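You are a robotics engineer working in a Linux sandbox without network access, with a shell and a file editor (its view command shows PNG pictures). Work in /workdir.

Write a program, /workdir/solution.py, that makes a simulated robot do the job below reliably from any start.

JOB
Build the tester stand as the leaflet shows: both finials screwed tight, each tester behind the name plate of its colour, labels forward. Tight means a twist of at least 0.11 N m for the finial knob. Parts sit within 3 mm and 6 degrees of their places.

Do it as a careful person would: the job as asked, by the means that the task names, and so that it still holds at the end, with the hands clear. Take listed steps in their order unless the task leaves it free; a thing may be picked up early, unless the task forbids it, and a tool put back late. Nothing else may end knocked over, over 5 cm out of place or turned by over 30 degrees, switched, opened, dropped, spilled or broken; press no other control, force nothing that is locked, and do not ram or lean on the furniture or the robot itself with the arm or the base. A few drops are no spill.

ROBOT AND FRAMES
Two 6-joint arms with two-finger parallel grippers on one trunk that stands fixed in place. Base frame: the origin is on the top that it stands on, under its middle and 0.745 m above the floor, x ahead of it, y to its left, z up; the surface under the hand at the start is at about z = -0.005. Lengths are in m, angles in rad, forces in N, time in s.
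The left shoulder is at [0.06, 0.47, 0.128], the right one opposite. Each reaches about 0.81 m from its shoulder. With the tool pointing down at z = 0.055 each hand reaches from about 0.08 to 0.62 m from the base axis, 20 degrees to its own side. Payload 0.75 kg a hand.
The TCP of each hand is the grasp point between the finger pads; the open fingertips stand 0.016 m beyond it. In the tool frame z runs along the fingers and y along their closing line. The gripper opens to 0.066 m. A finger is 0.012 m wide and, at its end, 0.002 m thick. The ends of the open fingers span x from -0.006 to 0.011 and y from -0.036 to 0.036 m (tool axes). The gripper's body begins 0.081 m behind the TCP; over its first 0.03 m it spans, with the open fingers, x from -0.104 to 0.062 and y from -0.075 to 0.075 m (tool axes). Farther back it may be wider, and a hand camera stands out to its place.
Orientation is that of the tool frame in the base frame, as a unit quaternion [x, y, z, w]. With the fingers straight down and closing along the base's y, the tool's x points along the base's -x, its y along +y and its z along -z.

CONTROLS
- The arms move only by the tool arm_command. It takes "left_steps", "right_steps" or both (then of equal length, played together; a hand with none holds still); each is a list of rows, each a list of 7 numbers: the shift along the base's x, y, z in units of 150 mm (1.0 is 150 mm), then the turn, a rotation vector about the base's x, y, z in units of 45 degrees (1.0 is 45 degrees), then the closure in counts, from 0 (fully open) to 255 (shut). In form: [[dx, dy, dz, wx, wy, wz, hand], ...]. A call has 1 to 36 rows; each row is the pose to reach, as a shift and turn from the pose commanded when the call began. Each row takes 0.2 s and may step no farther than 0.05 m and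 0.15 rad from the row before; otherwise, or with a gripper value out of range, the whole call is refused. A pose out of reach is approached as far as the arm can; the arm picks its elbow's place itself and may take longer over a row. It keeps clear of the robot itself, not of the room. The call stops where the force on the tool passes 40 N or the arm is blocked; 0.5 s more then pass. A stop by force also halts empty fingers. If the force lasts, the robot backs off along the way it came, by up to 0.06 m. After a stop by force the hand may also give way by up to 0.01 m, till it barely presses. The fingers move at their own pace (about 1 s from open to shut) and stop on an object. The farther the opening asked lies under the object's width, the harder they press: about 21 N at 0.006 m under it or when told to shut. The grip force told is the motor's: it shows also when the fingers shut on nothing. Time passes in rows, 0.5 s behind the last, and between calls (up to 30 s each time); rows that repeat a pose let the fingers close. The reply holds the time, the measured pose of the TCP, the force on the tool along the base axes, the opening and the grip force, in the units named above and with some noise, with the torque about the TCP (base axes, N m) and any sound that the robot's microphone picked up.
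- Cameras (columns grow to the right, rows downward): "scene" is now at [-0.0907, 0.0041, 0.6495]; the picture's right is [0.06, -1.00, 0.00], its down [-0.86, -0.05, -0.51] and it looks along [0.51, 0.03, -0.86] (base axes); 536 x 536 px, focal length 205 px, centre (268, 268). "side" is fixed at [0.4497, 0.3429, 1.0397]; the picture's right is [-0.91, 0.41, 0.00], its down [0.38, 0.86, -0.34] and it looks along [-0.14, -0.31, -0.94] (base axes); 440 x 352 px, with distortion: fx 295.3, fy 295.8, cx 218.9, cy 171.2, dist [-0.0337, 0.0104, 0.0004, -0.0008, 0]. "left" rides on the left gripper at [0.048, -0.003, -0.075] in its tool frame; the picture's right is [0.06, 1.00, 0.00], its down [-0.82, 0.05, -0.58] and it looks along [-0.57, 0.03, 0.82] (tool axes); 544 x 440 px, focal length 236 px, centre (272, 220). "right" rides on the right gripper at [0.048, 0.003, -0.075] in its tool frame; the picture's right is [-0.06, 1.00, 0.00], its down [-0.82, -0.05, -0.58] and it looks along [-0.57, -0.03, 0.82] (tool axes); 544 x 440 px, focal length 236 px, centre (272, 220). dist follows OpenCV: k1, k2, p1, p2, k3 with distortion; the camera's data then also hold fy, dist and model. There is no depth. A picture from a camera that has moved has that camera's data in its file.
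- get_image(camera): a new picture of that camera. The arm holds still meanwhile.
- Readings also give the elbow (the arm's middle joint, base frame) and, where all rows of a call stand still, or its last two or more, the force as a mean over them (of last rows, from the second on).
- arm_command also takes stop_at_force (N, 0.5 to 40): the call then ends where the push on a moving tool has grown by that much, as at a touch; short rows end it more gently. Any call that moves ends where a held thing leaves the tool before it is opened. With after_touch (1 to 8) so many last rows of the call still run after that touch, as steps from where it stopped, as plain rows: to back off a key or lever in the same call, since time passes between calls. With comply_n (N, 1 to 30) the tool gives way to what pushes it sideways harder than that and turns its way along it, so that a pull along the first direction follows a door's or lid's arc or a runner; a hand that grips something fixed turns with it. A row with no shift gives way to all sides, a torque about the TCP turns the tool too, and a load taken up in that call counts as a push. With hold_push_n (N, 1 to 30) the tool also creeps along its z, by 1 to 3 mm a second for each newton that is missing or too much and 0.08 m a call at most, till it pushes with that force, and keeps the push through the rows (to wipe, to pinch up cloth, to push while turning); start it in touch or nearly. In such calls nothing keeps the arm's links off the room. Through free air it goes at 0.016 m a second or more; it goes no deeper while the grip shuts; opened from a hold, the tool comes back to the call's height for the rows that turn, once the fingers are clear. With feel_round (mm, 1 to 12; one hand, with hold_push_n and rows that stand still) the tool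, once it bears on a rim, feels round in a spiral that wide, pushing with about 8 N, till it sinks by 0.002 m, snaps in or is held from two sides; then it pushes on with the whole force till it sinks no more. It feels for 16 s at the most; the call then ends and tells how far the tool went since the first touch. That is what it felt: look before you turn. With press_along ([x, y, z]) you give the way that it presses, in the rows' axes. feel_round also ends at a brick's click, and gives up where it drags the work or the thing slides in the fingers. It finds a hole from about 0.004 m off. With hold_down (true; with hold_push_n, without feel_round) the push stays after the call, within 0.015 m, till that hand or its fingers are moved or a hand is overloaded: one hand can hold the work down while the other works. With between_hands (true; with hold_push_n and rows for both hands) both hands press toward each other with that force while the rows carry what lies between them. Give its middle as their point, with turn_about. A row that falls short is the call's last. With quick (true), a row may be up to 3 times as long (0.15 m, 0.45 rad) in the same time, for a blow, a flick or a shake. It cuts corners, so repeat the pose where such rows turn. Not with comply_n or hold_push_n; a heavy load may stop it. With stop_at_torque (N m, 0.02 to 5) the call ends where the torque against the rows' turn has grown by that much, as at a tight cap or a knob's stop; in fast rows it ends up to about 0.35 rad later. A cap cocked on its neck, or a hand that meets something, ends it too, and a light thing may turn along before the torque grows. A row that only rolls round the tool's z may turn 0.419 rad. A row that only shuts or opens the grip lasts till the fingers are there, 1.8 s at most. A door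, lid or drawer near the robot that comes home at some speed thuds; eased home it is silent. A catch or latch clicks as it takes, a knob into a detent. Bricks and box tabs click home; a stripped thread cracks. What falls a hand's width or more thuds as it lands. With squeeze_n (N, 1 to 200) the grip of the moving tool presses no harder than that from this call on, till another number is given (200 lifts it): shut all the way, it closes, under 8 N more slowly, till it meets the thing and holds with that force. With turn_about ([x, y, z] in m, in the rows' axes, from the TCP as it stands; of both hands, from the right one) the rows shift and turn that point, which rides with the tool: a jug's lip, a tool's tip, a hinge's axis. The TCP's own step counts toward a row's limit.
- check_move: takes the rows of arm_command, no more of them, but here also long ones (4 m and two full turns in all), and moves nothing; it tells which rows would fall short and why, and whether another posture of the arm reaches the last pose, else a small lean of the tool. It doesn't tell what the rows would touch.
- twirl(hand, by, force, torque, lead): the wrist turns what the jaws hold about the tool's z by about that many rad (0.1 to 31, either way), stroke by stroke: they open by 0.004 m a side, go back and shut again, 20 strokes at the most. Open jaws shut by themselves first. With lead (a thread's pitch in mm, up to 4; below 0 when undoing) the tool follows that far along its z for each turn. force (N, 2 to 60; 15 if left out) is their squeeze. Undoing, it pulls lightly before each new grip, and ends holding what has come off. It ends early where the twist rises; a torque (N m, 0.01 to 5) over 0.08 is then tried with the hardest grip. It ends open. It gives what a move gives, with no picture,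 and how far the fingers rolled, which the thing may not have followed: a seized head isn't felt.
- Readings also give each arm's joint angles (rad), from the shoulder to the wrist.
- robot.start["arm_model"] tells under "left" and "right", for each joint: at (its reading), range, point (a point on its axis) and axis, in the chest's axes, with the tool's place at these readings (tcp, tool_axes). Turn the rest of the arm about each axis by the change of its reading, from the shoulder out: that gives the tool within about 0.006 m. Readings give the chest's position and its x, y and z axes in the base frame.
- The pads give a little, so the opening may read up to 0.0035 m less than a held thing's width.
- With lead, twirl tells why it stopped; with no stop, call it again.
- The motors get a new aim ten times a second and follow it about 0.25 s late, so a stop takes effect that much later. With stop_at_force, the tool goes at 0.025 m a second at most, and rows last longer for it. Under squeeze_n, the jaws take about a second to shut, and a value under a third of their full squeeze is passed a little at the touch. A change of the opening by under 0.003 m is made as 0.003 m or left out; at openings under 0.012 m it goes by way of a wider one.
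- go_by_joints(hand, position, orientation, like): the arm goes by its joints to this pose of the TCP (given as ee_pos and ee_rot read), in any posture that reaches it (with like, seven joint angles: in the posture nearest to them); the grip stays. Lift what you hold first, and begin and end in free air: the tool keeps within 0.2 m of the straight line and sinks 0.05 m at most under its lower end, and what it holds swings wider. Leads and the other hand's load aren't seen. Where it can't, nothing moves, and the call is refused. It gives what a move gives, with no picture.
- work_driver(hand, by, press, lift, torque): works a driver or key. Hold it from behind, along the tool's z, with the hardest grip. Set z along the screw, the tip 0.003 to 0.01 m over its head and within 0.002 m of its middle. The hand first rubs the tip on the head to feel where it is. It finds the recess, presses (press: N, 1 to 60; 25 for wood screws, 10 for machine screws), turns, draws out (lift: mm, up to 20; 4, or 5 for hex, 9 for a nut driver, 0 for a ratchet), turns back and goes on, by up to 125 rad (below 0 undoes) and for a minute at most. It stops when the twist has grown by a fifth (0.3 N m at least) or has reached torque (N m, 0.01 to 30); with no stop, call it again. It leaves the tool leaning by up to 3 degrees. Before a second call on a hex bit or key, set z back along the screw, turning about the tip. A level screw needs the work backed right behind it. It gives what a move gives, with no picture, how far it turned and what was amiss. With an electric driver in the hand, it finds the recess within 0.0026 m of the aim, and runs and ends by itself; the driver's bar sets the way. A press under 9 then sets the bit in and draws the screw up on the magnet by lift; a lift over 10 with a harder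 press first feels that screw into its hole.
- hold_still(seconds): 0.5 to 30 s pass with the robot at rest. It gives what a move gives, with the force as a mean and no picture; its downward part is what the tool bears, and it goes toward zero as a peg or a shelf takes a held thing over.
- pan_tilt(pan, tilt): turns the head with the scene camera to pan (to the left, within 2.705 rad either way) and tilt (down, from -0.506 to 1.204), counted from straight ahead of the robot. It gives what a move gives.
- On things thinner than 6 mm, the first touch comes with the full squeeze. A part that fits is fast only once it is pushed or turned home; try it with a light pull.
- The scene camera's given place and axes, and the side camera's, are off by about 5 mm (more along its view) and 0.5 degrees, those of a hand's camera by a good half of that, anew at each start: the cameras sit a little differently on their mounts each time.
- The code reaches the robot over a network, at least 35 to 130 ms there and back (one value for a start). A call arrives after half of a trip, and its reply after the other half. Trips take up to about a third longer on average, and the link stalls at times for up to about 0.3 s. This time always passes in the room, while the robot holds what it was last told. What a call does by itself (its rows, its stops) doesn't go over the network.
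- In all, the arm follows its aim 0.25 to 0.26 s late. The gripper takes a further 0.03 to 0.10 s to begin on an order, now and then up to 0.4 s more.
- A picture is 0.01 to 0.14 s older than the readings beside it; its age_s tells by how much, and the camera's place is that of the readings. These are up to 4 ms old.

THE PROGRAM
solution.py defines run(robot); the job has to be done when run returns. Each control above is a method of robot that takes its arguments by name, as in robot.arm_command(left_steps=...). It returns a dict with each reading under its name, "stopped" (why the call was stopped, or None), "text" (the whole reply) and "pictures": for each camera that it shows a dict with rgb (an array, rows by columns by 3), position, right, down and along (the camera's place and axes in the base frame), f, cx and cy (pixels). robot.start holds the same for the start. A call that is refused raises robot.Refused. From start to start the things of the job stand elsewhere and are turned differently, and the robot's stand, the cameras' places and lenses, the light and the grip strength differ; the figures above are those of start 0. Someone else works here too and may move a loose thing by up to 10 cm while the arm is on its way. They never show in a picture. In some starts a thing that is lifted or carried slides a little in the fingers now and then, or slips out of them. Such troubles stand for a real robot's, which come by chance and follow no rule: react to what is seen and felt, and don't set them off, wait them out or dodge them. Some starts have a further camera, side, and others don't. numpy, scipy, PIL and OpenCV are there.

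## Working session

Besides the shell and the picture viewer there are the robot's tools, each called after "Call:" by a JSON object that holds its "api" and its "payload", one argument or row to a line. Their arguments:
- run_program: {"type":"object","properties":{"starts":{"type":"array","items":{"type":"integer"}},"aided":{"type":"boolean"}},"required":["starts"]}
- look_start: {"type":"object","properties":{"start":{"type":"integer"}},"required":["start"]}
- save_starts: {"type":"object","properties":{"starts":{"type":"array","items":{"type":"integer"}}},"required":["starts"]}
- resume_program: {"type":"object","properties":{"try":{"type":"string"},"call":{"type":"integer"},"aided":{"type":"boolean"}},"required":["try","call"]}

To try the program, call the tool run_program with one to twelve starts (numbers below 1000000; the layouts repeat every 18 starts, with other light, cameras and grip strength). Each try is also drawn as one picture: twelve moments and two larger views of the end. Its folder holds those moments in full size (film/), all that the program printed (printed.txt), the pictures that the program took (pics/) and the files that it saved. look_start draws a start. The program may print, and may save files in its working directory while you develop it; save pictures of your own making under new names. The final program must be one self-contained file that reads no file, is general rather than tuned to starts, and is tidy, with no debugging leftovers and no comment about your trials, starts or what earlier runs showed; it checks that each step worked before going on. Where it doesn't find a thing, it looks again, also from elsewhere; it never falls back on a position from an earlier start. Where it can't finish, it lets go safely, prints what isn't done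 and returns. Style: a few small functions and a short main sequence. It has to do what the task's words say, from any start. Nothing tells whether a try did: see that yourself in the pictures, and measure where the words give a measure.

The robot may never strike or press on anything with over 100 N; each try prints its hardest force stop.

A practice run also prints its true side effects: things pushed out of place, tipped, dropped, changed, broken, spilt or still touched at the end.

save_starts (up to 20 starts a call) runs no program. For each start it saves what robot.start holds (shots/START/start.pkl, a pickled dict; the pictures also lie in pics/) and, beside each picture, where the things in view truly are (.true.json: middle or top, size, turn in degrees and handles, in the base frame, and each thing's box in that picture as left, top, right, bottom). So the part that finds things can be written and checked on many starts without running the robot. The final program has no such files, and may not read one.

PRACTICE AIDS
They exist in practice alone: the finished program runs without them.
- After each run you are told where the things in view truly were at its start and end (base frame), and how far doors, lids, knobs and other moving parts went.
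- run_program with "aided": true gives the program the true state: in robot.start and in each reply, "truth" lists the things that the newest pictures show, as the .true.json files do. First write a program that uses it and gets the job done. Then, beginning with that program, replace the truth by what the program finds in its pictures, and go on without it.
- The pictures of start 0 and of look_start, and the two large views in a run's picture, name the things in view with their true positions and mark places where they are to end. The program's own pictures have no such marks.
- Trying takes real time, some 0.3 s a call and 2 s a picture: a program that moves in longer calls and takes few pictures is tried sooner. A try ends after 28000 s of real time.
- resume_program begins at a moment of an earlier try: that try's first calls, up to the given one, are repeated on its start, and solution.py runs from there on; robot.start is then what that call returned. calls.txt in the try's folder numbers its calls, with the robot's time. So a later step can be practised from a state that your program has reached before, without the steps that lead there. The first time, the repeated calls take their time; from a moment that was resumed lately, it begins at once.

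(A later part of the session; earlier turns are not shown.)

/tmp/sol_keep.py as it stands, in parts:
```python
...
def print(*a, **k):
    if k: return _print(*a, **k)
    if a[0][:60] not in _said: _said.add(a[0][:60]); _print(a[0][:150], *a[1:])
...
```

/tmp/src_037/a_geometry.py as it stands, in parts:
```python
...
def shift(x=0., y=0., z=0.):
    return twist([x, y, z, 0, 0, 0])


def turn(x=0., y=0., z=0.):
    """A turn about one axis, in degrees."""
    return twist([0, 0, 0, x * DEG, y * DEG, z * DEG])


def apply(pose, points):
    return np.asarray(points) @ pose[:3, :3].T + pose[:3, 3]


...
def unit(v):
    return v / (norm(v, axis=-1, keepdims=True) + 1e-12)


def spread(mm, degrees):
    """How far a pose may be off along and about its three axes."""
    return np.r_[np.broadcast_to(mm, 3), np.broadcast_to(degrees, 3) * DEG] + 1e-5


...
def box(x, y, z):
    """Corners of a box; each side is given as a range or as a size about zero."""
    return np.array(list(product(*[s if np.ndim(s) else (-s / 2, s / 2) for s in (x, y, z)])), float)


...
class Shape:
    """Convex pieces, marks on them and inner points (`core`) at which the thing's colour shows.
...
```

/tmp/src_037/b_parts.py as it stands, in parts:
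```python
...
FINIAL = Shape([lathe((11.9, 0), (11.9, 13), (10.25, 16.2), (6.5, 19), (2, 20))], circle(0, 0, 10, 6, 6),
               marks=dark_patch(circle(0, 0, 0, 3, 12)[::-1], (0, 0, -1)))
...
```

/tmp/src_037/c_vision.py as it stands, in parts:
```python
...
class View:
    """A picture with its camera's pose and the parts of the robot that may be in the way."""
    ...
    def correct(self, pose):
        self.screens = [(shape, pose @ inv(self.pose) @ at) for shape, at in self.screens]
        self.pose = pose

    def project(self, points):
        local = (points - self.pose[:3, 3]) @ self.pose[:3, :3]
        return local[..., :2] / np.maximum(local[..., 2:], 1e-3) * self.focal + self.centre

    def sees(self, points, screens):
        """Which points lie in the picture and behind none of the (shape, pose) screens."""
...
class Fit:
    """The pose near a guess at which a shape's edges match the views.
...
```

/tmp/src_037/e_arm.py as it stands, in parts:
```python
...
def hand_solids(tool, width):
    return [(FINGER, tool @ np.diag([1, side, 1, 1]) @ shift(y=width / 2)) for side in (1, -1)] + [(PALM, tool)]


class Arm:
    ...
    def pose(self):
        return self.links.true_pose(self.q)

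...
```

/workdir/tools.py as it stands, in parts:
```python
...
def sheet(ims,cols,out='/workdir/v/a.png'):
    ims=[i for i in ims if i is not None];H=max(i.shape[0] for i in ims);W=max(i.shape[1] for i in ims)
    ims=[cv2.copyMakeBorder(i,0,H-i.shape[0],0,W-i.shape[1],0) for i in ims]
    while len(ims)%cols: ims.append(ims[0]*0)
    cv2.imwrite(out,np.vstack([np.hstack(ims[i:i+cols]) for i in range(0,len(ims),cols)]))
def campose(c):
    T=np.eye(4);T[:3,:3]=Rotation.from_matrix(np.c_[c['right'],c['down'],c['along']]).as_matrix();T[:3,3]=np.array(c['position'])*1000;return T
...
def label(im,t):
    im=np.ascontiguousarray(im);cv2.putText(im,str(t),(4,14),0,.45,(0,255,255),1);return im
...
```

View /workdir/runs/037_start108/film.png

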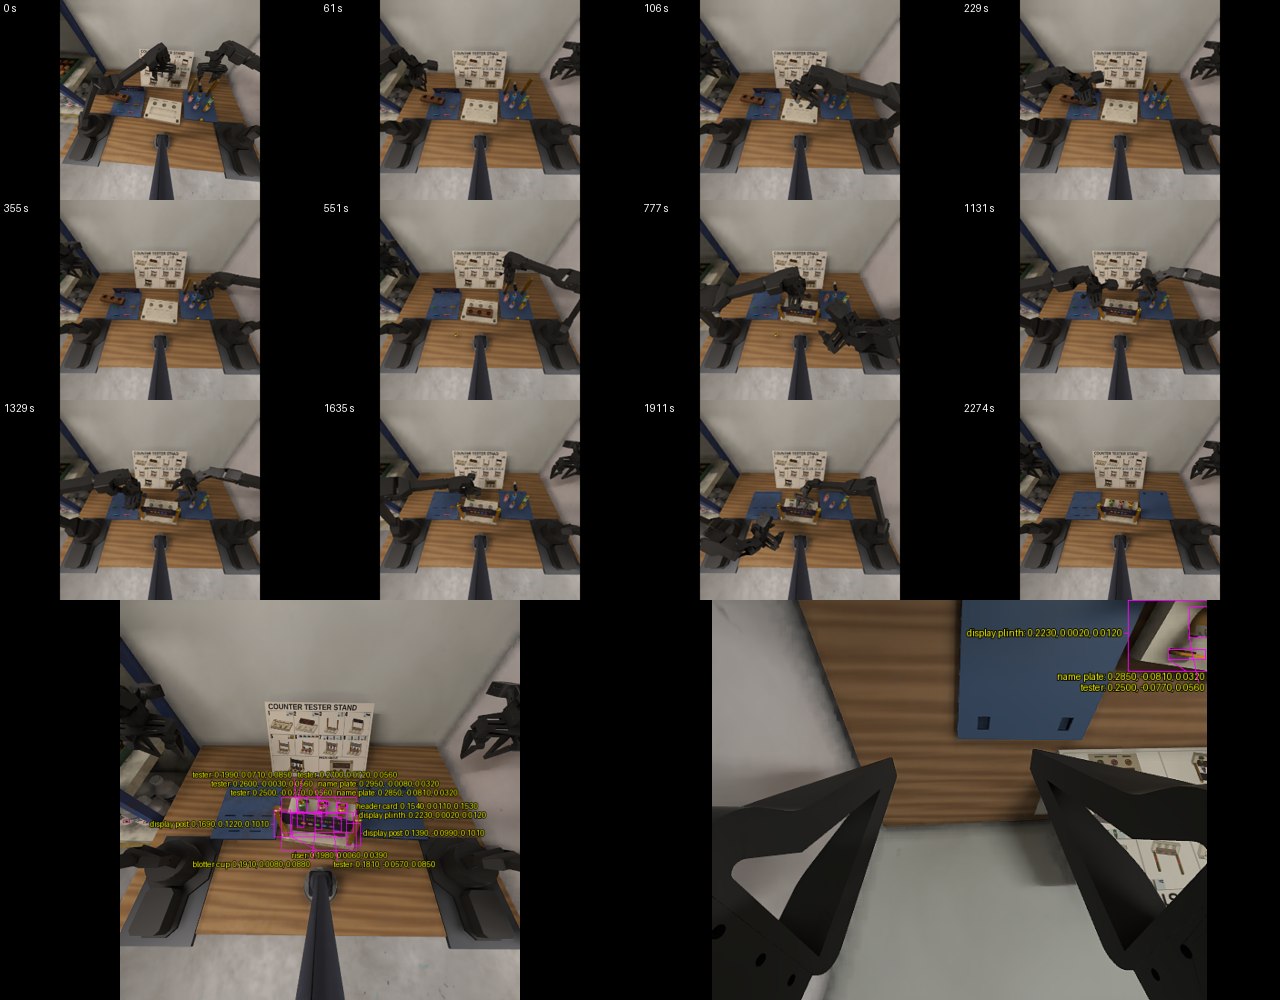

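```bash
cd /workdir && cat > t78.py <<'E'
# t78.py 0NN start:x:y:z:yaw ... : final hand views of a FINAL-build run; measures finial heights against the posts
from tools import *
ims=[]
STAND=Shape([box(260,176,(0,32)),box(190,(-3,53),(25,61))]+[box((x-9,x+9),(59,81),(6,195)) for x in (-112,112)]+[box(214,(68.5,71.5),(122,194))])
for arg in sys.argv[2:]:
    k,x,y,z,yaw=map(int,arg.split(':'));P=shift(x,y,z-16)@turn(z=yaw)
    fs=sorted(glob.glob(f'runs/{sys.argv[1]}_start{k}/pics/*t.png'),key=lambda f:int(os.path.basename(f).split('_')[0]))[-16:]
    V=[]
    for f in fs:
        j=json.load(open(f[:-4]+'.json'));j['rgb']=cv2.imread(f)[:,:,::-1];v=View(j,campose(j));v.raw=cv2.imread(f)
        if not v.sees(apply(P,[(0,0,60),(112,70,205),(-112,70,205)]),[]).sum()>1: continue
        s=1 if 'left' in f else -1
        M=campose(dict(position=[.048,-.003*s,-.075],right=[.06*s,1,0],down=[-.82,.05*s,-.58],along=[-.57,.03*s,.82]))
        v.screens=hand_solids(v.pose@inv(M),66)[:2]
        g=max((Fit(STAND,P,[v],spread(8,3.5),frame=v.pose) for _ in range(3)),key=lambda g:g.quality)
        if g.quality>.45: v.correct(P@inv(g.pose)@v.pose);V.append(v)
    out=[];row=[]
    for px in (-112,112):
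        F=P@shift(px,70,195);W=[v for v in V if v.sees(apply(F,FINIAL.points),[]).mean()>.95]
        if not W: out.append(None);row.append(np.zeros((150,150,3),'u1'));continue
        f=Fit(FINIAL,F,W,spread([.5,.5,4],0),[(STAND,P)]);out.append((round((inv(F)@f.pose)[2,3],1).item(),round(f.quality,2).item(),len(W)))
        v=min(W,key=lambda v:unit(v.pose[:3,3]-F[:3,3])[2]+norm(v.pose[:3,3]-F[:3,3])/400);c=v.project(apply(F,(0,0,3)));h=int(24*v.focal/((F[:3,3]-v.pose[:3,3])@v.pose[:3,2]))
        row.append(cv2.resize(cv2.getRectSubPix(v.raw,(2*h,2*h),tuple(map(float,c))),(150,150),interpolation=cv2.INTER_CUBIC)[::-1,::-1])
    pts=apply(P,[(a,b,60) for a in(-75,0,75) for b in(-72,-37,30)])
    v=max(V,key=lambda v:v.sees(pts,[]).mean()*2-unit(apply(inv(P),v.pose[:3,3]))[1]);m=apply(P,(0,0,75));c=v.project(m);h=int(135*v.focal/((m-v.pose[:3,3])@v.pose[:3,2]))
    big=label(cv2.resize(cv2.getRectSubPix(v.raw,(2*h,2*h),tuple(map(float,c))),(300,300),interpolation=cv2.INTER_CUBIC)[::-1,::-1],k)
    ims.append(np.hstack([big,np.vstack(row)]));print(k,'finial height over seat, quality, views:',out,flush=True)
sheet(ims,3)
E
OMP_NUM_THREADS=1 python3 t78.py 037 101:190:15:15:-92 103:204:-4:13:-91 104:210:38:9:8 105:227:37:9:133 106:215:49:13:-108 107:218:-5:6:-86 108:223:2:12:82 109:169:-80:9:-88
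```

```text
101 finial height over seat, quality, views: [(1.2, 0.4000000059604645, 6), (1.7, 0.49000000953674316, 6)]
103 finial height over seat, quality, views: [(1.4, 0.5699999928474426, 5), (1.2, 0.47999998927116394, 6)]
104 finial height over seat, quality, views: [(3.4, 0.5400000214576721, 2), (1.2, 0.4300000071525574, 5)]
105 finial height over seat, quality, views: [(0.8, 0.5099999904632568, 6), (1.7, 0.5699999928474426, 4)]
106 finial height over seat, quality, views: [(1.1, 0.44999998807907104, 3), (1.5, 0.3700000047683716, 5)]
107 finial height over seat, quality, views: [(1.0, 0.4699999988079071, 5), (2.2, 0.4699999988079071, 7)]
108 finial height over seat, quality, views: [(1.3, 0.550000011920929, 4), (0.1, 0.4399999976158142, 4)]
109 finial height over seat, quality, views: [(1.3, 0.5299999713897705, 6), (0.9, 0.4300000071525574, 6)]
```

View /workdir/v/a.png

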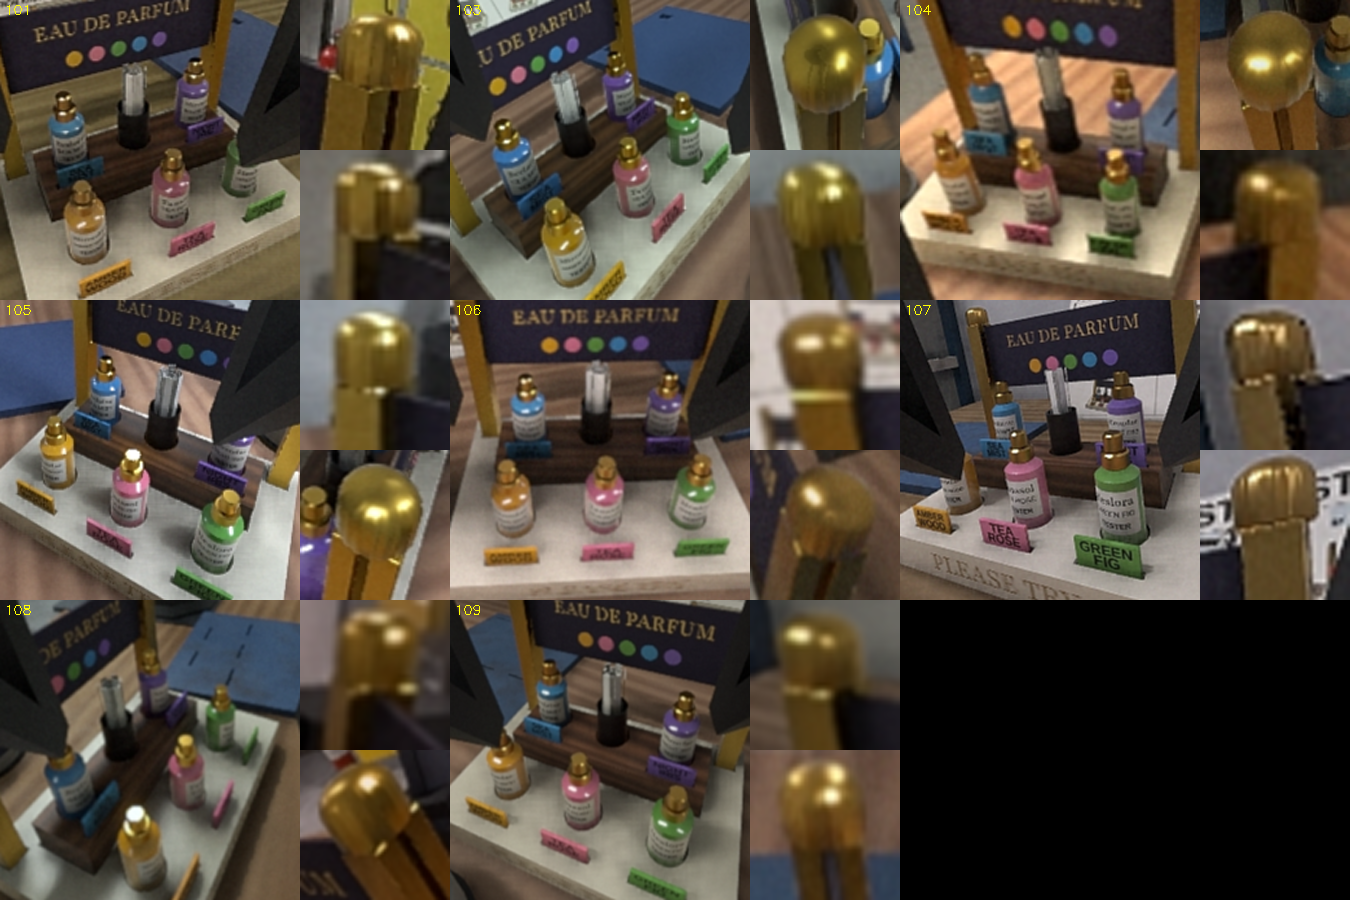

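```bash
cd /workdir && cat > t79.py <<'E'
# t79.py 0NN start:x:y:z:yaw px from_call : flattest views of a finial
from tools import *
k,x,y,z,yaw=map(int,sys.argv[2].split(':'));P=shift(x,y,z-16)@turn(z=yaw);F=P@shift(int(sys.argv[3]),70,198);C=[]
for f in glob.glob(f'runs/{sys.argv[1]}_start{k}/pics/*t.png'):
    n=int(os.path.basename(f).split('_')[0]);j=json.load(open(f[:-4]+'.json'));T=campose(j);l=apply(inv(T),F[:3,3]);u=l[:2]/l[2]*j['f']+[272,220]
    if n>int(sys.argv[4]) and l[2]>0 and (u>25).all() and (u<[520,415]).all(): C.append((unit(T[:3,3]-F[:3,3])[2]+norm(l)/400,n,f,u,int(50*j['f']/l[2])))
sheet([label(cv2.resize(cv2.getRectSubPix(cv2.imread(f),(2*h,2*h),tuple(map(float,u))),(260,260),interpolation=cv2.INTER_CUBIC)[::-1,::-1],n) for _,n,f,u,h in sorted(C,key=lambda c:c[0])[:24:3]],4)
E
python3 t79.py 037 104:210:38:9:8 -112 650
```

```text
(no output)
```

View /workdir/v/a.png

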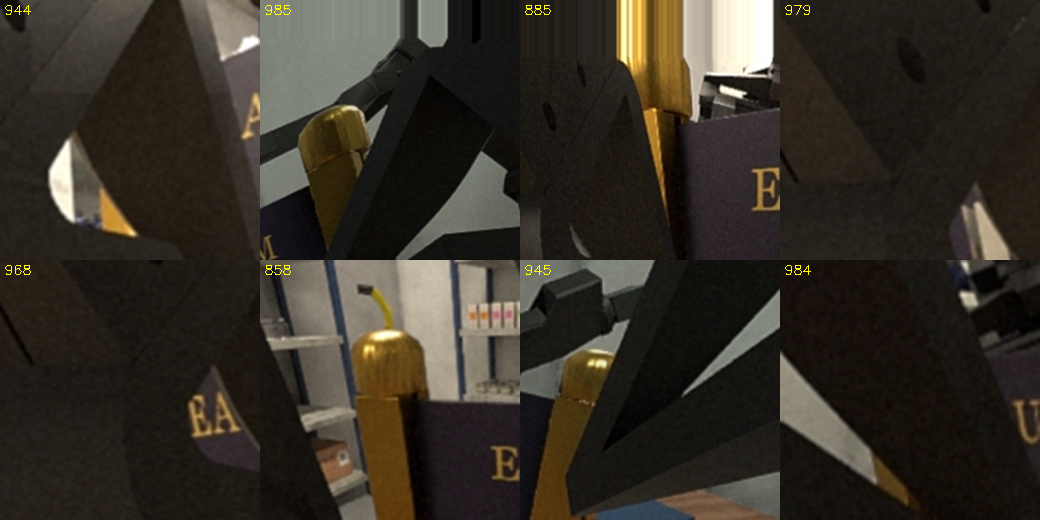

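Call:
{"api": "run_program", "payload": {
  "starts": [110,111,112,113,114,115,116,117]
}}

```text
start 110: the program ran to its end; ended at 2151 s after 1066 calls; force stops 0; side effects: none; picture: runs/038_start110/film.png
truly, at the start (base frame, m): display plinth middle [0.342, -0.011, 0.01], turned -99.0 degrees; riser middle [0.392, 0.286, 0.026], turned -89.0 degrees; display post middle [0.413, -0.22, 0.097], turned -96.0 degrees; display post middle [0.397, -0.369, 0.097], turned -96.0 degrees; header card middle [0.464, 0.287, 0.034], turned -89.0 degrees; name plate middle [0.318, 0.212, 0.012], turned -89.0 degrees; tester middle [0.272, -0.332, 0.052], turned -80.0 degrees; name plate middle [0.252, 0.243, 0.012], turned -89.0 degrees; tester middle [0.338, -0.212, 0.052], turned -71.0 degrees; name plate middle [0.315, 0.356, 0.012], turned -89.0 degrees; tester middle [0.323, -0.361, 0.052], turned -86.0 degrees; name plate middle [0.251, 0.323, 0.012], turned -89.0 degrees; tester middle [0.33, -0.286, 0.052], turned -126.0 degrees; name plate middle [0.317, 0.284, 0.012], turned -89.0 degrees; tester middle [0.27, -0.24, 0.052], turned -111.0 degrees; blotter cup middle [0.15, -0.335, 0.041], turned 163.0 degrees
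truly, at the end (base frame, m): display plinth middle [0.218, 0.004, 0.01], turned -93.0 degrees; riser middle [0.243, 0.003, 0.037], turned -93.0 degrees; display post middle [0.293, 0.112, 0.099], turned -93.0 degrees; display post middle [0.283, -0.111, 0.099], turned -94.0 degrees; header card middle [0.288, 0.001, 0.151], turned -93.0 degrees; name plate middle [0.149, 0.082, 0.03], turned -93.0 degrees; tester middle [0.184, 0.08, 0.054], turned -92.0 degrees; name plate middle [0.145, 0.006, 0.03], turned -93.0 degrees; tester middle [0.181, 0.006, 0.054], turned -92.0 degrees; name plate middle [0.142, -0.068, 0.03], turned -93.0 degrees; tester middle [0.178, -0.069, 0.054], turned -93.0 degrees; name plate middle [0.227, 0.068, 0.059], turned -93.0 degrees; tester middle [0.253, 0.067, 0.083], turned -93.0 degrees; name plate middle [0.22, -0.06, 0.059], turned -93.0 degrees; tester middle [0.247, -0.061, 0.083], turned -90.0 degrees; blotter cup middle [0.25, 0.003, 0.086], turned -109.0 degrees
The stand is built.

start 111: the program ran to its end; ended at 2066 s after 1069 calls; force stops 0; side effects: none; picture: runs/038_start111/film.png
truly, at the start (base frame, m): display plinth middle [0.325, 0.065, 0.011], turned -151.0 degrees; riser middle [0.37, 0.366, 0.027], turned -84.0 degrees; display post middle [0.447, -0.135, 0.097], turned -84.0 degrees; display post middle [0.464, -0.284, 0.097], turned -84.0 degrees; header card middle [0.442, 0.374, 0.035], turned -84.0 degrees; name plate middle [0.303, 0.286, 0.013], turned -84.0 degrees; tester middle [0.325, -0.284, 0.053], turned -83.0 degrees; name plate middle [0.235, 0.311, 0.013], turned -84.0 degrees; tester middle [0.372, -0.143, 0.053], turned -59.0 degrees; name plate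 middle [0.288, 0.429, 0.013], turned -84.0 degrees; tester middle [0.408, -0.32, 0.053], turned 46.0 degrees; name plate middle [0.227, 0.391, 0.013], turned -84.0 degrees; tester middle [0.381, -0.218, 0.053], turned -114.0 degrees; name plate middle [0.296, 0.358, 0.013], turned -84.0 degrees; tester middle [0.312, -0.185, 0.053], turned -99.0 degrees; blotter cup middle [0.334, -0.361, 0.042], turned 88.0 degrees
truly, at the end (base frame, m): display plinth middle [0.206, 0.061, 0.011], turned -119.0 degrees; riser middle [0.228, 0.049, 0.038], turned -119.0 degrees; display post middle [0.322, 0.125, 0.099], turned -120.0 degrees; display post middle [0.213, -0.071, 0.099], turned 60.0 degrees; header card middle [0.267, 0.027, 0.152], turned -119.0 degrees; name plate middle [0.179, 0.161, 0.031], turned -120.0 degrees; tester middle [0.211, 0.145, 0.055], turned -119.0 degrees; name plate middle [0.143, 0.096, 0.031], turned -119.0 degrees; tester middle [0.174, 0.079, 0.055], turned -118.0 degrees; name plate middle [0.106, 0.03, 0.031], turned -119.0 degrees; tester middle [0.138, 0.014, 0.055], turned -117.0 degrees; name plate middle [0.243, 0.115, 0.06], turned -119.0 degrees; tester middle [0.267, 0.1, 0.084], turned -119.0 degrees; name plate middle [0.181, 0.003, 0.06], turned -119.0 degrees; tester middle [0.204, -0.01, 0.084], turned -121.0 degrees; blotter cup middle [0.236, 0.046, 0.087], turned 30.0 degrees
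The stand is built.

start 112: the program ran to its end; ended at 2155 s after 1089 calls; force stops 0; side effects: none; picture: runs/038_start112/film.png
truly, at the start (base frame, m): display plinth middle [0.327, 0.064, 0.008], turned -84.0 degrees; riser middle [0.357, 0.353, 0.024], turned -86.0 degrees; display post middle [0.49, -0.121, 0.095], turned -80.0 degrees; display post middle [0.515, -0.269, 0.095], turned -80.0 degrees; header card middle [0.429, 0.359, 0.032], turned -86.0 degrees; name plate middle [0.288, 0.275, 0.01], turned -86.0 degrees; tester middle [0.371, -0.258, 0.05], turned -45.0 degrees; name plate middle [0.221, 0.302, 0.01], turned -86.0 degrees; tester middle [0.416, -0.134, 0.05], turned -55.0 degrees; name plate middle [0.277, 0.419, 0.01], turned -86.0 degrees; tester middle [0.441, -0.282, 0.05], turned -70.0 degrees; name plate middle [0.214, 0.382, 0.01], turned -86.0 degrees; tester middle [0.443, -0.215, 0.05], turned 110.0 degrees; name plate middle [0.282, 0.347, 0.01], turned -86.0 degrees; tester middle [0.358, -0.179, 0.05], turned -95.0 degrees; blotter cup middle [0.522, -0.385, 0.007], turned 11.0 degrees
truly, at the end (base frame, m): display plinth middle [0.197, 0.04, 0.008], turned -110.0 degrees; riser middle [0.221, 0.031, 0.035], turned -110.0 degrees; display post middle [0.301, 0.121, 0.097], turned -111.0 degrees; display post middle [0.224, -0.089, 0.097], turned -111.0 degrees; header card middle [0.263, 0.016, 0.149], turned -110.0 degrees; name plate middle [0.155, 0.134, 0.028], turned -111.0 degrees; tester middle [0.188, 0.123, 0.052], turned -111.0 degrees; name plate middle [0.129, 0.064, 0.028], turned -110.0 degrees; tester middle [0.162, 0.053, 0.052], turned -110.0 degrees; name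 plate middle [0.103, -0.006, 0.028], turned -110.0 degrees; tester middle [0.136, -0.018, 0.052], turned -109.0 degrees; name plate middle [0.225, 0.098, 0.057], turned -110.0 degrees; tester middle [0.25, 0.09, 0.081], turned -111.0 degrees; name plate middle [0.181, -0.022, 0.057], turned -110.0 degrees; tester middle [0.207, -0.031, 0.081], turned -111.0 degrees; blotter cup middle [0.229, 0.029, 0.084], turned 92.0 degrees
The stand is built.

start 113: the program ran to its end; ended at 2234 s after 1110 calls; force stops 0; side effects: none; picture: runs/038_start113/film.png
truly, at the start (base frame, m): display plinth middle [0.289, -0.004, 0.012], turned -88.0 degrees; riser middle [0.341, 0.277, 0.028], turned -83.0 degrees; display post middle [0.451, -0.208, 0.099], turned -84.0 degrees; display post middle [0.467, -0.357, 0.099], turned -84.0 degrees; header card middle [0.412, 0.286, 0.036], turned -83.0 degrees; name plate middle [0.275, 0.196, 0.014], turned -83.0 degrees; tester middle [0.322, -0.356, 0.054], turned -139.0 degrees; name plate middle [0.207, 0.22, 0.014], turned -83.0 degrees; tester middle [0.377, -0.216, 0.054], turned -59.0 degrees; name plate middle [0.258, 0.339, 0.014], turned -83.0 degrees; tester middle [0.392, -0.365, 0.054], turned -74.0 degrees; name plate middle [0.197, 0.299, 0.014], turned -83.0 degrees; tester middle [0.403, -0.289, 0.054], turned -135.0 degrees; name plate middle [0.267, 0.268, 0.014], turned -83.0 degrees; tester middle [0.315, -0.257, 0.054], turned -99.0 degrees; blotter cup middle [0.538, -0.298, 0.011], turned -86.0 degrees
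truly, at the end (base frame, m): display plinth middle [0.172, -0.001, 0.012], turned -93.0 degrees; riser middle [0.197, -0.002, 0.039], turned -93.0 degrees; display post middle [0.247, 0.107, 0.101], turned -93.0 degrees; display post middle [0.237, -0.117, 0.101], turned -94.0 degrees; header card middle [0.242, -0.004, 0.153], turned -93.0 degrees; name plate middle [0.104, 0.076, 0.032], turned -93.0 degrees; tester middle [0.139, 0.076, 0.056], turned -94.0 degrees; name plate middle [0.1, 0.002, 0.032], turned -93.0 degrees; tester middle [0.135, 0.001, 0.056], turned -93.0 degrees; name plate middle [0.097, -0.074, 0.032], turned -93.0 degrees; tester middle [0.131, -0.074, 0.056], turned -93.0 degrees; name plate middle [0.181, 0.062, 0.061], turned -93.0 degrees; tester middle [0.208, 0.061, 0.085], turned -94.0 degrees; name plate middle [0.175, -0.066, 0.061], turned -93.0 degrees; tester middle [0.203, -0.066, 0.085], turned -93.0 degrees; blotter cup middle [0.205, -0.002, 0.088], turned -119.0 degrees
The stand is built.

start 114: the program ran to its end; ended at 2567 s after 1200 calls; force stops 0; side effects: none; picture: runs/038_start114/film.png
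truly, at the start (base frame, m): display plinth middle [0.317, -0.023, 0.011], turned -168.0 degrees; riser middle [0.389, 0.25, 0.027], turned -97.0 degrees; display post middle [0.438, -0.219, 0.097], turned -95.0 degrees; display post middle [0.425, -0.368, 0.097], turned -95.0 degrees; header card middle [0.46, 0.242, 0.035], turned -97.0 degrees; name plate middle [0.305, 0.188, 0.013], turned -97.0 degrees; tester middle [0.289, -0.322, 0.053], turned -60.0 degrees; name plate middle [0.245, 0.228, 0.013], turned -97.0 degrees; tester middle [0.363, -0.213, 0.053], turned -70.0 degrees; name plate middle [0.323, 0.331, 0.013], turned -97.0 degrees; tester middle [0.35, -0.362, 0.053], turned -85.0 degrees; name plate middle [0.254, 0.307, 0.013], turned -97.0 degrees; tester middle [0.357, -0.287, 0.053], turned -125.0 degrees; name plate middle [0.314, 0.26, 0.013], turned -97.0 degrees; tester middle [0.295, -0.242, 0.053], turned -110.0 degrees; blotter cup middle [0.528, -0.281, 0.009], turned -97.0 degrees
truly, at the end (base frame, m): display plinth middle [0.254, 0.023, 0.011], turned 157.0 degrees; riser middle [0.244, -0.001, 0.038], turned 157.0 degrees; display post middle [0.124, 0.002, 0.099], turned 156.0 degrees; display post middle [0.33, -0.085, 0.099], turned 157.0 degrees; header card middle [0.227, -0.042, 0.152], turned 157.0 degrees; name plate middle [0.352, 0.059, 0.031], turned 157.0 degrees; tester middle [0.337, 0.028, 0.055], turned 157.0 degrees; name plate middle [0.282, 0.089, 0.031], turned 157.0 degrees; tester middle [0.268, 0.057, 0.055], turned 157.0 degrees; name plate middle [0.213, 0.118, 0.031], turned 158.0 degrees; tester middle [0.2, 0.085, 0.055], turned 156.0 degrees; name plate middle [0.311, -0.008, 0.06], turned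 157.0 degrees; tester middle [0.301, -0.033, 0.084], turned 159.0 degrees; name plate middle [0.192, 0.043, 0.06], turned 157.0 degrees; tester middle [0.183, 0.017, 0.084], turned 155.0 degrees; blotter cup middle [0.241, -0.009, 0.087], turned -102.0 degrees
The stand is built.

start 115: the program ran to its end; ended at 2353 s after 1170 calls; force stops 0; side effects: none; picture: runs/038_start115/film.png
truly, at the start (base frame, m): display plinth middle [0.373, -0.039, 0.014], turned -81.0 degrees; riser middle [0.369, 0.295, 0.03], turned -73.0 degrees; display post middle [0.49, -0.236, 0.1], turned -84.0 degrees; display post middle [0.505, -0.385, 0.1], turned -84.0 degrees; header card middle [0.44, 0.282, 0.038], turned -77.0 degrees; name plate middle [0.312, 0.18, 0.016], turned -77.0 degrees; tester middle [0.362, -0.364, 0.056], turned -49.0 degrees; name plate middle [0.242, 0.196, 0.016], turned -77.0 degrees; tester middle [0.415, -0.244, 0.056], turned -59.0 degrees; name plate middle [0.28, 0.32, 0.016], turned -77.0 degrees; tester middle [0.431, -0.406, 0.056], turned 155.0 degrees; name plate middle [0.224, 0.274, 0.016], turned -77.0 degrees; tester middle [0.411, -0.323, 0.056], turned -79.0 degrees; name plate middle [0.296, 0.25, 0.016], turned -77.0 degrees; tester middle [0.354, -0.285, 0.056], turned -99.0 degrees; blotter cup middle [0.345, -0.507, 0.013], turned 6.0 degrees
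truly, at the end (base frame, m): display plinth middle [0.223, -0.028, 0.014], turned -80.0 degrees; riser middle [0.248, -0.023, 0.041], turned -80.0 degrees; display post middle [0.272, 0.095, 0.102], turned -80.0 degrees; display post middle [0.311, -0.126, 0.102], turned -81.0 degrees; header card middle [0.291, -0.015, 0.155], turned -80.0 degrees; name plate middle [0.139, 0.032, 0.034], turned -80.0 degrees; tester middle [0.173, 0.04, 0.058], turned -81.0 degrees; name plate middle [0.152, -0.041, 0.034], turned -79.0 degrees; tester middle [0.186, -0.034, 0.058], turned -79.0 degrees; name plate middle [0.165, -0.115, 0.034], turned -80.0 degrees; tester middle [0.199, -0.108, 0.058], turned -80.0 degrees; name plate middle [0.217, 0.036, 0.063], turned -80.0 degrees; tester middle [0.244, 0.042, 0.087], turned -79.0 degrees; name plate middle [0.24, -0.089, 0.063], turned -80.0 degrees; tester middle [0.267, -0.084, 0.087], turned -78.0 degrees; blotter cup middle [0.256, -0.021, 0.09], turned 154.0 degrees
The stand is built.

start 116: the program ran to its end; ended at 2306 s after 1180 calls; force stops 0; side effects: none; picture: runs/038_start116/film.png
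truly, at the start (base frame, m): display plinth middle [0.34, 0.008, 0.015], turned -87.0 degrees; riser middle [0.386, 0.298, 0.031], turned -93.0 degrees; display post middle [0.459, -0.186, 0.101], turned -87.0 degrees; display post middle [0.467, -0.336, 0.101], turned -87.0 degrees; header card middle [0.458, 0.294, 0.039], turned -93.0 degrees; name plate middle [0.308, 0.23, 0.017], turned -93.0 degrees; tester middle [0.325, -0.308, 0.057], turned -52.0 degrees; name plate middle [0.244, 0.266, 0.017], turned -93.0 degrees; tester middle [0.384, -0.19, 0.057], turned -62.0 degrees; name plate middle [0.316, 0.374, 0.017], turned -93.0 degrees; tester middle [0.383, -0.353, 0.057], turned -37.0 degrees; name plate middle [0.249, 0.346, 0.017], turned -93.0 degrees; tester middle [0.388, -0.265, 0.057], turned -117.0 degrees; name plate middle [0.312, 0.302, 0.017], turned -93.0 degrees; tester middle [0.321, -0.228, 0.057], turned -102.0 degrees; blotter cup middle [0.571, -0.23, 0.014], turned -88.0 degrees
truly, at the end (base frame, m): display plinth middle [0.22, -0.007, 0.015], turned -87.0 degrees; riser middle [0.246, -0.005, 0.042], turned -87.0 degrees; display post middle [0.297, -0.115, 0.103], turned 93.0 degrees; display post middle [0.284, 0.109, 0.103], turned 93.0 degrees; header card middle [0.29, -0.003, 0.156], turned -87.0 degrees; name plate middle [0.144, 0.063, 0.035], turned -87.0 degrees; tester middle [0.178, 0.066, 0.059], turned -87.0 degrees; name plate middle [0.148, -0.012, 0.035], turned -87.0 degrees; tester middle [0.183, -0.008, 0.059], turned -88.0 degrees; name plate middle [0.153, -0.087, 0.035], turned -87.0 degrees; tester middle [0.189, -0.084, 0.059], turned -88.0 degrees; name plate middle [0.223, 0.058, 0.064], turned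 -87.0 degrees; tester middle [0.25, 0.059, 0.088], turned -85.0 degrees; name plate middle [0.23, -0.07, 0.064], turned -86.0 degrees; tester middle [0.258, -0.068, 0.088], turned -88.0 degrees; blotter cup middle [0.254, -0.004, 0.091], turned -135.0 degrees
Trouble: the left arm did not get there (stopped in row 17 (left hand): the held thing left the tool; the commanded pose is now the measured one).
The stand is built.

start 117: the program ran to its end; ended at 2306 s after 1133 calls; force stops 0; side effects: none; picture: runs/038_start117/film.png
truly, at the start (base frame, m): display plinth middle [0.279, -0.041, 0.01], turned -79.0 degrees; riser middle [0.321, 0.256, 0.026], turned -88.0 degrees; display post middle [0.461, -0.232, 0.097], turned -87.0 degrees; display post middle [0.469, -0.382, 0.097], turned -87.0 degrees; header card middle [0.393, 0.258, 0.034], turned -88.0 degrees; name plate middle [0.248, 0.181, 0.012], turned -88.0 degrees; tester middle [0.344, -0.374, 0.052], turned -85.0 degrees; name plate middle [0.182, 0.212, 0.012], turned -88.0 degrees; tester middle [0.372, -0.241, 0.052], turned 66.0 degrees; name plate middle [0.244, 0.325, 0.012], turned -88.0 degrees; tester middle [0.394, -0.386, 0.052], turned -77.0 degrees; name plate middle [0.18, 0.292, 0.012], turned -88.0 degrees; tester middle [0.39, -0.311, 0.052], turned -117.0 degrees; name plate middle [0.246, 0.253, 0.012], turned -88.0 degrees; tester middle [0.323, -0.275, 0.052], turned -102.0 degrees; blotter cup middle [0.435, -0.488, 0.009], turned 8.0 degrees
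truly, at the end (base frame, m): display plinth middle [0.213, -0.015, 0.01], turned -85.0 degrees; riser middle [0.238, -0.013, 0.037], turned -85.0 degrees; display post middle [0.292, -0.121, 0.099], turned -86.0 degrees; display post middle [0.273, 0.102, 0.099], turned 94.0 degrees; header card middle [0.283, -0.009, 0.151], turned -85.0 degrees; name plate middle [0.135, 0.053, 0.03], turned -85.0 degrees; tester middle [0.17, 0.056, 0.054], turned -83.0 degrees; name plate middle [0.141, -0.022, 0.03], turned -85.0 degrees; tester middle [0.175, -0.017, 0.054], turned -86.0 degrees; name plate middle [0.148, -0.096, 0.03], turned -85.0 degrees; tester middle [0.182, -0.092, 0.054], turned -85.0 degrees; name plate middle [0.214, 0.049, 0.059], turned -85.0 degrees; tester middle [0.241, 0.051, 0.083], turned -86.0 degrees; name plate middle [0.224, -0.079, 0.059], turned -86.0 degrees; tester middle [0.252, -0.076, 0.083], turned -86.0 degrees; blotter cup middle [0.247, -0.012, 0.086], turned -147.0 degrees
The stand is built.
```

```bash
cd /workdir; OMP_NUM_THREADS=1 python3 t78.py 038 110:218:4:10:-93 111:206:61:11:-119 112:197:40:8:-110 113:172:-1:12:-93 114:254:23:11:157 115:223:-28:14:-80 116:220:-7:15:-87 117:213:-15:10:-85 | sed -E 's/(0\.[0-9]{2})[0-9]+/\1/g'
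python3 - <<'E'
import cv2,glob,os,numpy as np
fs=sorted(glob.glob('/workdir/runs/038_start116/pics/*t.png'),key=lambda f:int(os.path.basename(f).split('_')[0]))
n=[int(os.path.basename(f).split('_')[0]) for f in fs]
st=[i for i in range(1,len(n)-8) if n[i]-n[i-1]>3 and n[i+7]-n[i]<19]
print([n[i] for i in st])
i=[i for i in st if 100<n[i]<n[-1]-60][0]
ims=[]
for f in fs[i-1:i+7]:
    im=cv2.resize(cv2.imread(f)[::-1,::-1],None,fx=.7,fy=.7,interpolation=cv2.INTER_AREA);cv2.putText(im,os.path.basename(f),(4,14),0,.5,(0,255,255),1);ims.append(im)
cv2.imwrite('/workdir/v/b.png',np.vstack([np.hstack(ims[:4]),np.hstack(ims[4:])]))
E
```

```text
110 finial height over seat, quality, views: [(0.7, 0.40, 4), (1.2, 0.37, 6)]
111 finial height over seat, quality, views: [(0.9, 0.52, 5), (1.7, 0.43, 5)]
112 finial height over seat, quality, views: [(1.2, 0.46, 4), (1.5, 0.49, 6)]
113 finial height over seat, quality, views: [(0.1, 0.41, 2), (0.9, 0.49, 8)]
114 finial height over seat, quality, views: [(1.5, 0.46, 7), None]
115 finial height over seat, quality, views: [(1.1, 0.50, 5), (1.1, 0.49, 4)]
116 finial height over seat, quality, views: [(1.1, 0.50, 5), (0.2, 0.50, 4)]
117 finial height over seat, quality, views: [(0.7, 0.51, 4), (1.4, 0.47, 4)]
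[54, 517, 1103, 1203, 1208]
```

View /workdir/v/a.png

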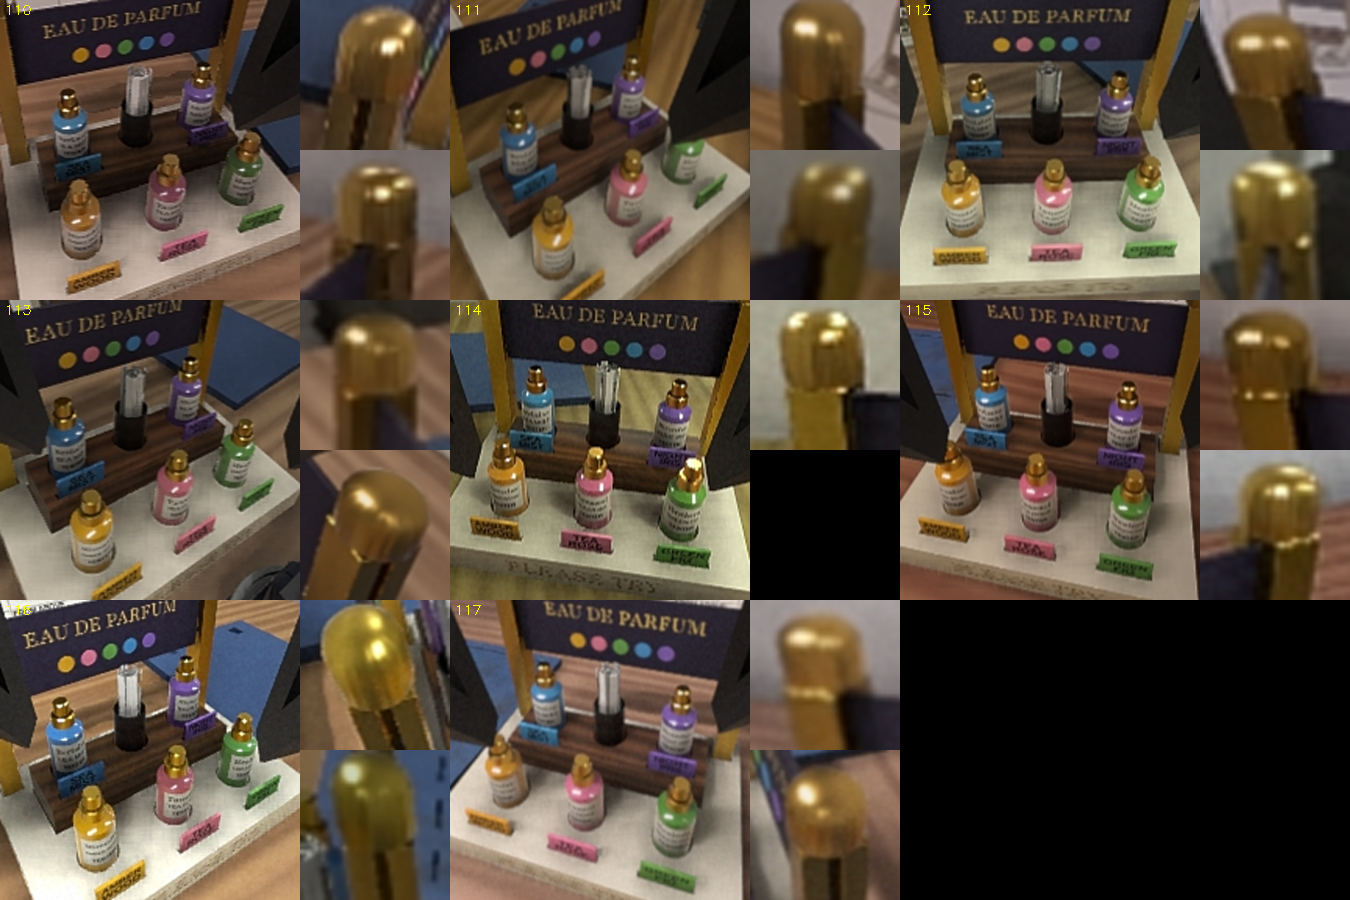

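View /workdir/v/b.png

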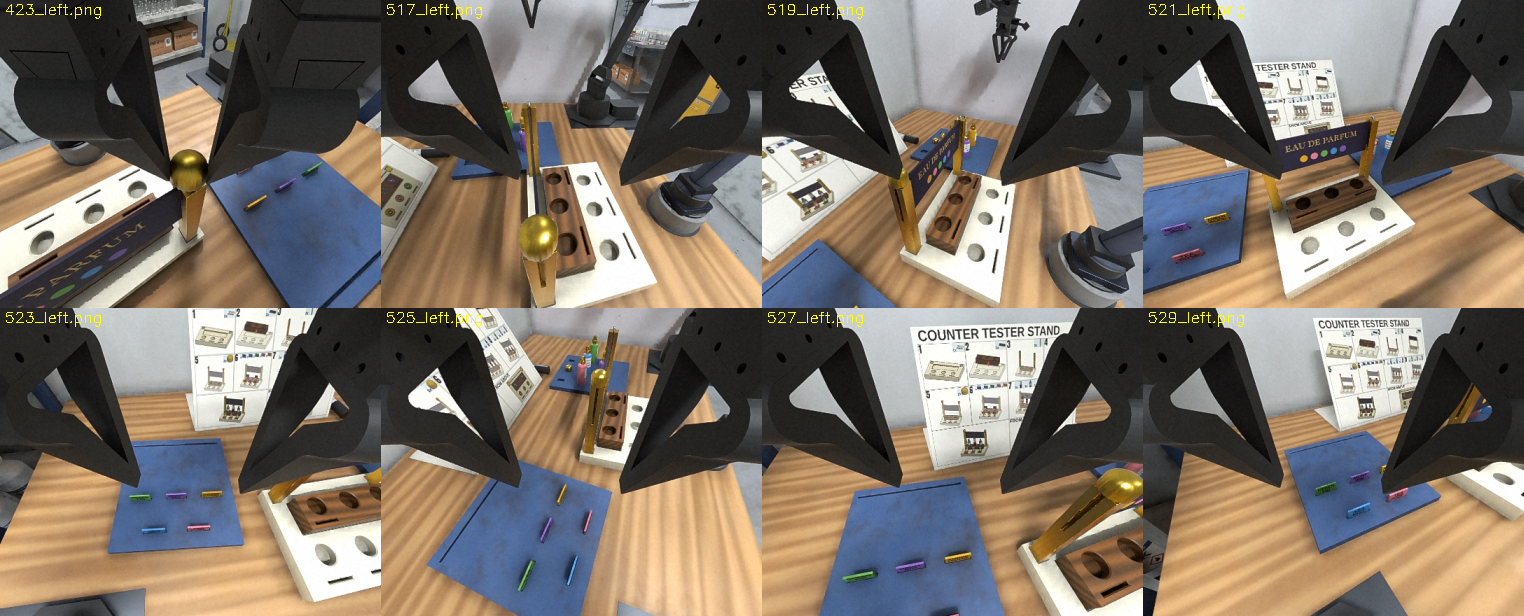

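```bash
cd /workdir && python3 t79.py 038 114:254:23:11:157 112 800 && cp v/a.png v/c.png && python3 - <<'E'
import cv2,glob,os,numpy as np
fs=sorted(glob.glob('/workdir/runs/038_start116/pics/*t.png'),key=lambda f:int(os.path.basename(f).split('_')[0]))
fs=[f for f in fs if 552<int(os.path.basename(f).split('_')[0])<640];print([os.path.basename(f)[:-4] for f in fs])
ims=[]
for f in [f for f in fs if 'left' in f][:4]:
    im=cv2.resize(cv2.imread(f)[::-1,::-1],(260,210),interpolation=cv2.INTER_AREA);cv2.putText(im,'116: '+os.path.basename(f),(4,14),0,.5,(0,255,255),1);ims.append(im)
cv2.imwrite('/workdir/v/a.png',np.vstack([cv2.imread('/workdir/v/c.png'),np.hstack(ims)]))
E
cmp solution.py runs/038_start117/solution.py && cmp solution.py runs/037_start101/solution.py && echo "same file as tried"; sed -n 1,32p solution.py; echo ...; grep -nE "truth|open\(|pickle|imread|imwrite|LOG|DEV|TODO|sleep|print\(" solution.py; echo; grep -nE "# " solution.py | grep -v -- "-----" | sed -E 's/^([0-9]+):.*# /\1: /'
```

```text
['553_right', '556_left', '558_left', '561_left', '579_left', '582_right', '594_left', '595_right', '596_left', '611_right', '613_right']
same file as tried
"""Builds the counter tester stand of the leaflet with two arms.

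Lengths are in mm and poses are 4 x 4 matrices in the base frame. Things are located by fitting
their outlines to the pictures; the arms are calibrated in the same way against the plinth.
"""
from collections import namedtuple
from contextlib import suppress
from itertools import product

import cv2
import numpy as np
from numpy.linalg import inv, norm
from scipy.optimize import least_squares
from scipy.spatial import ConvexHull
from scipy.spatial.distance import cdist
from scipy.spatial.transform import Rotation

RNG = np.random.default_rng(0)
DEG = np.pi / 180


class Trouble(Exception):
    """A step did not work out."""


# ---------------------------------------------------------------- poses

def twist(v):
    """The pose with the shift v[:3] and the rotation vector v[3:]."""
    pose = np.eye(4)
    pose[:3, :3] = cv2.Rodrigues(np.array(v[3:], float))[0]
    pose[:3, 3] = v[:3]
...
1773:                print("The stand is built.")
1777:            print(f"Trouble: {trouble}.")
1782:    print("Giving up. Not done:", ", ".join(part.name for part in cell.parts if not part.is_done) or "the last check")

170: A part's origin is the middle of its foot; its x runs to the right and its front faces -y.
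202: degrees from the middle of a tester's label to its edges
271: wood comes close to these hues, but is duller
405: Usual sizes of an arm's errors: joint zeros, sag, base place, link lengths, camera mount.
467: N
468: how far each joint trails its aim, rad
469: how far the aims lie off to bear the arm's weight
471: the camera's ray that passes the fingertips, tool axes
652: An unusual sag means that the robot's aim is not quite where it is thought to be.
691: A pose for a thing, so deep in its holder.
1022: Camera stands: distance, swing, tilt and roll, after the point looked at where there is one.
1168: degrees
1189: tilts at which a thing can be taken lying and set down standing
1190: for a bottle that lies close beside something
1358: N m; the last two count beyond the wrist's friction
1359: rad to either side of the last joint's zero
1360: how far a finial's foot stands beyond the tool point as it is screwed
1362: how deep in its recess a part can't topple
1426: its own hand's camera sees it only edge on
1539: stuck half way, it drops as the grip is eased
1547: The header card swivels in the fingers where a corner catches, so its entry is checked first.
1623: the pads bite only once on each facet of the knob
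1734: a tight turn pries the fingers open, and needs a new grip
```

View /workdir/v/a.png

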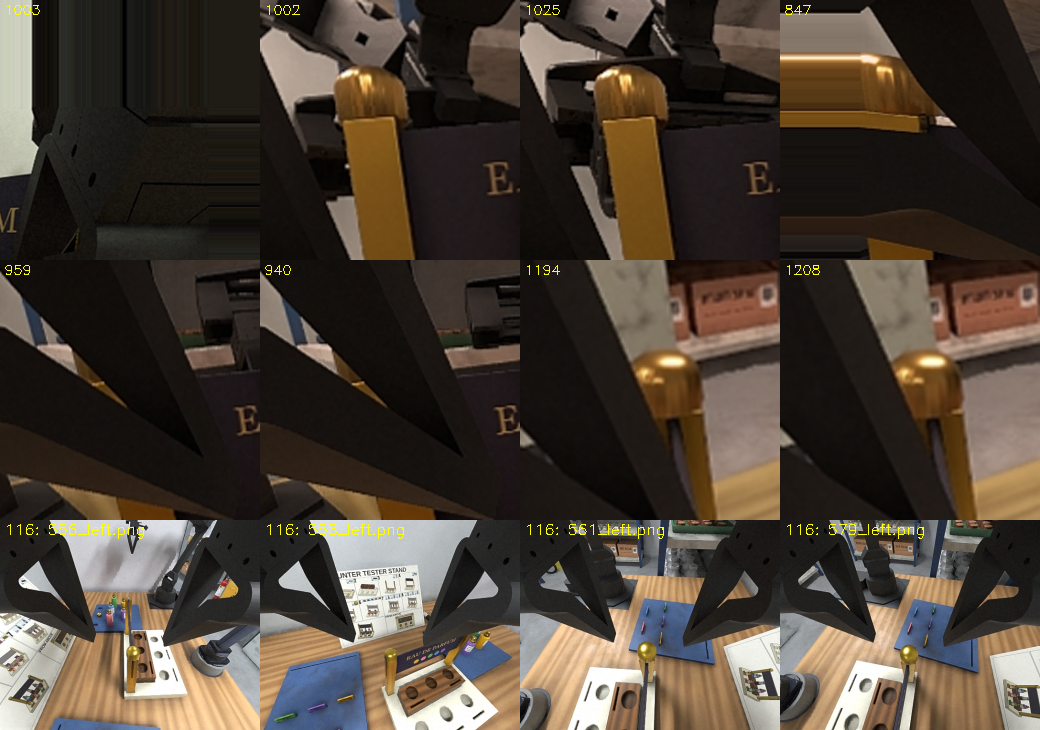

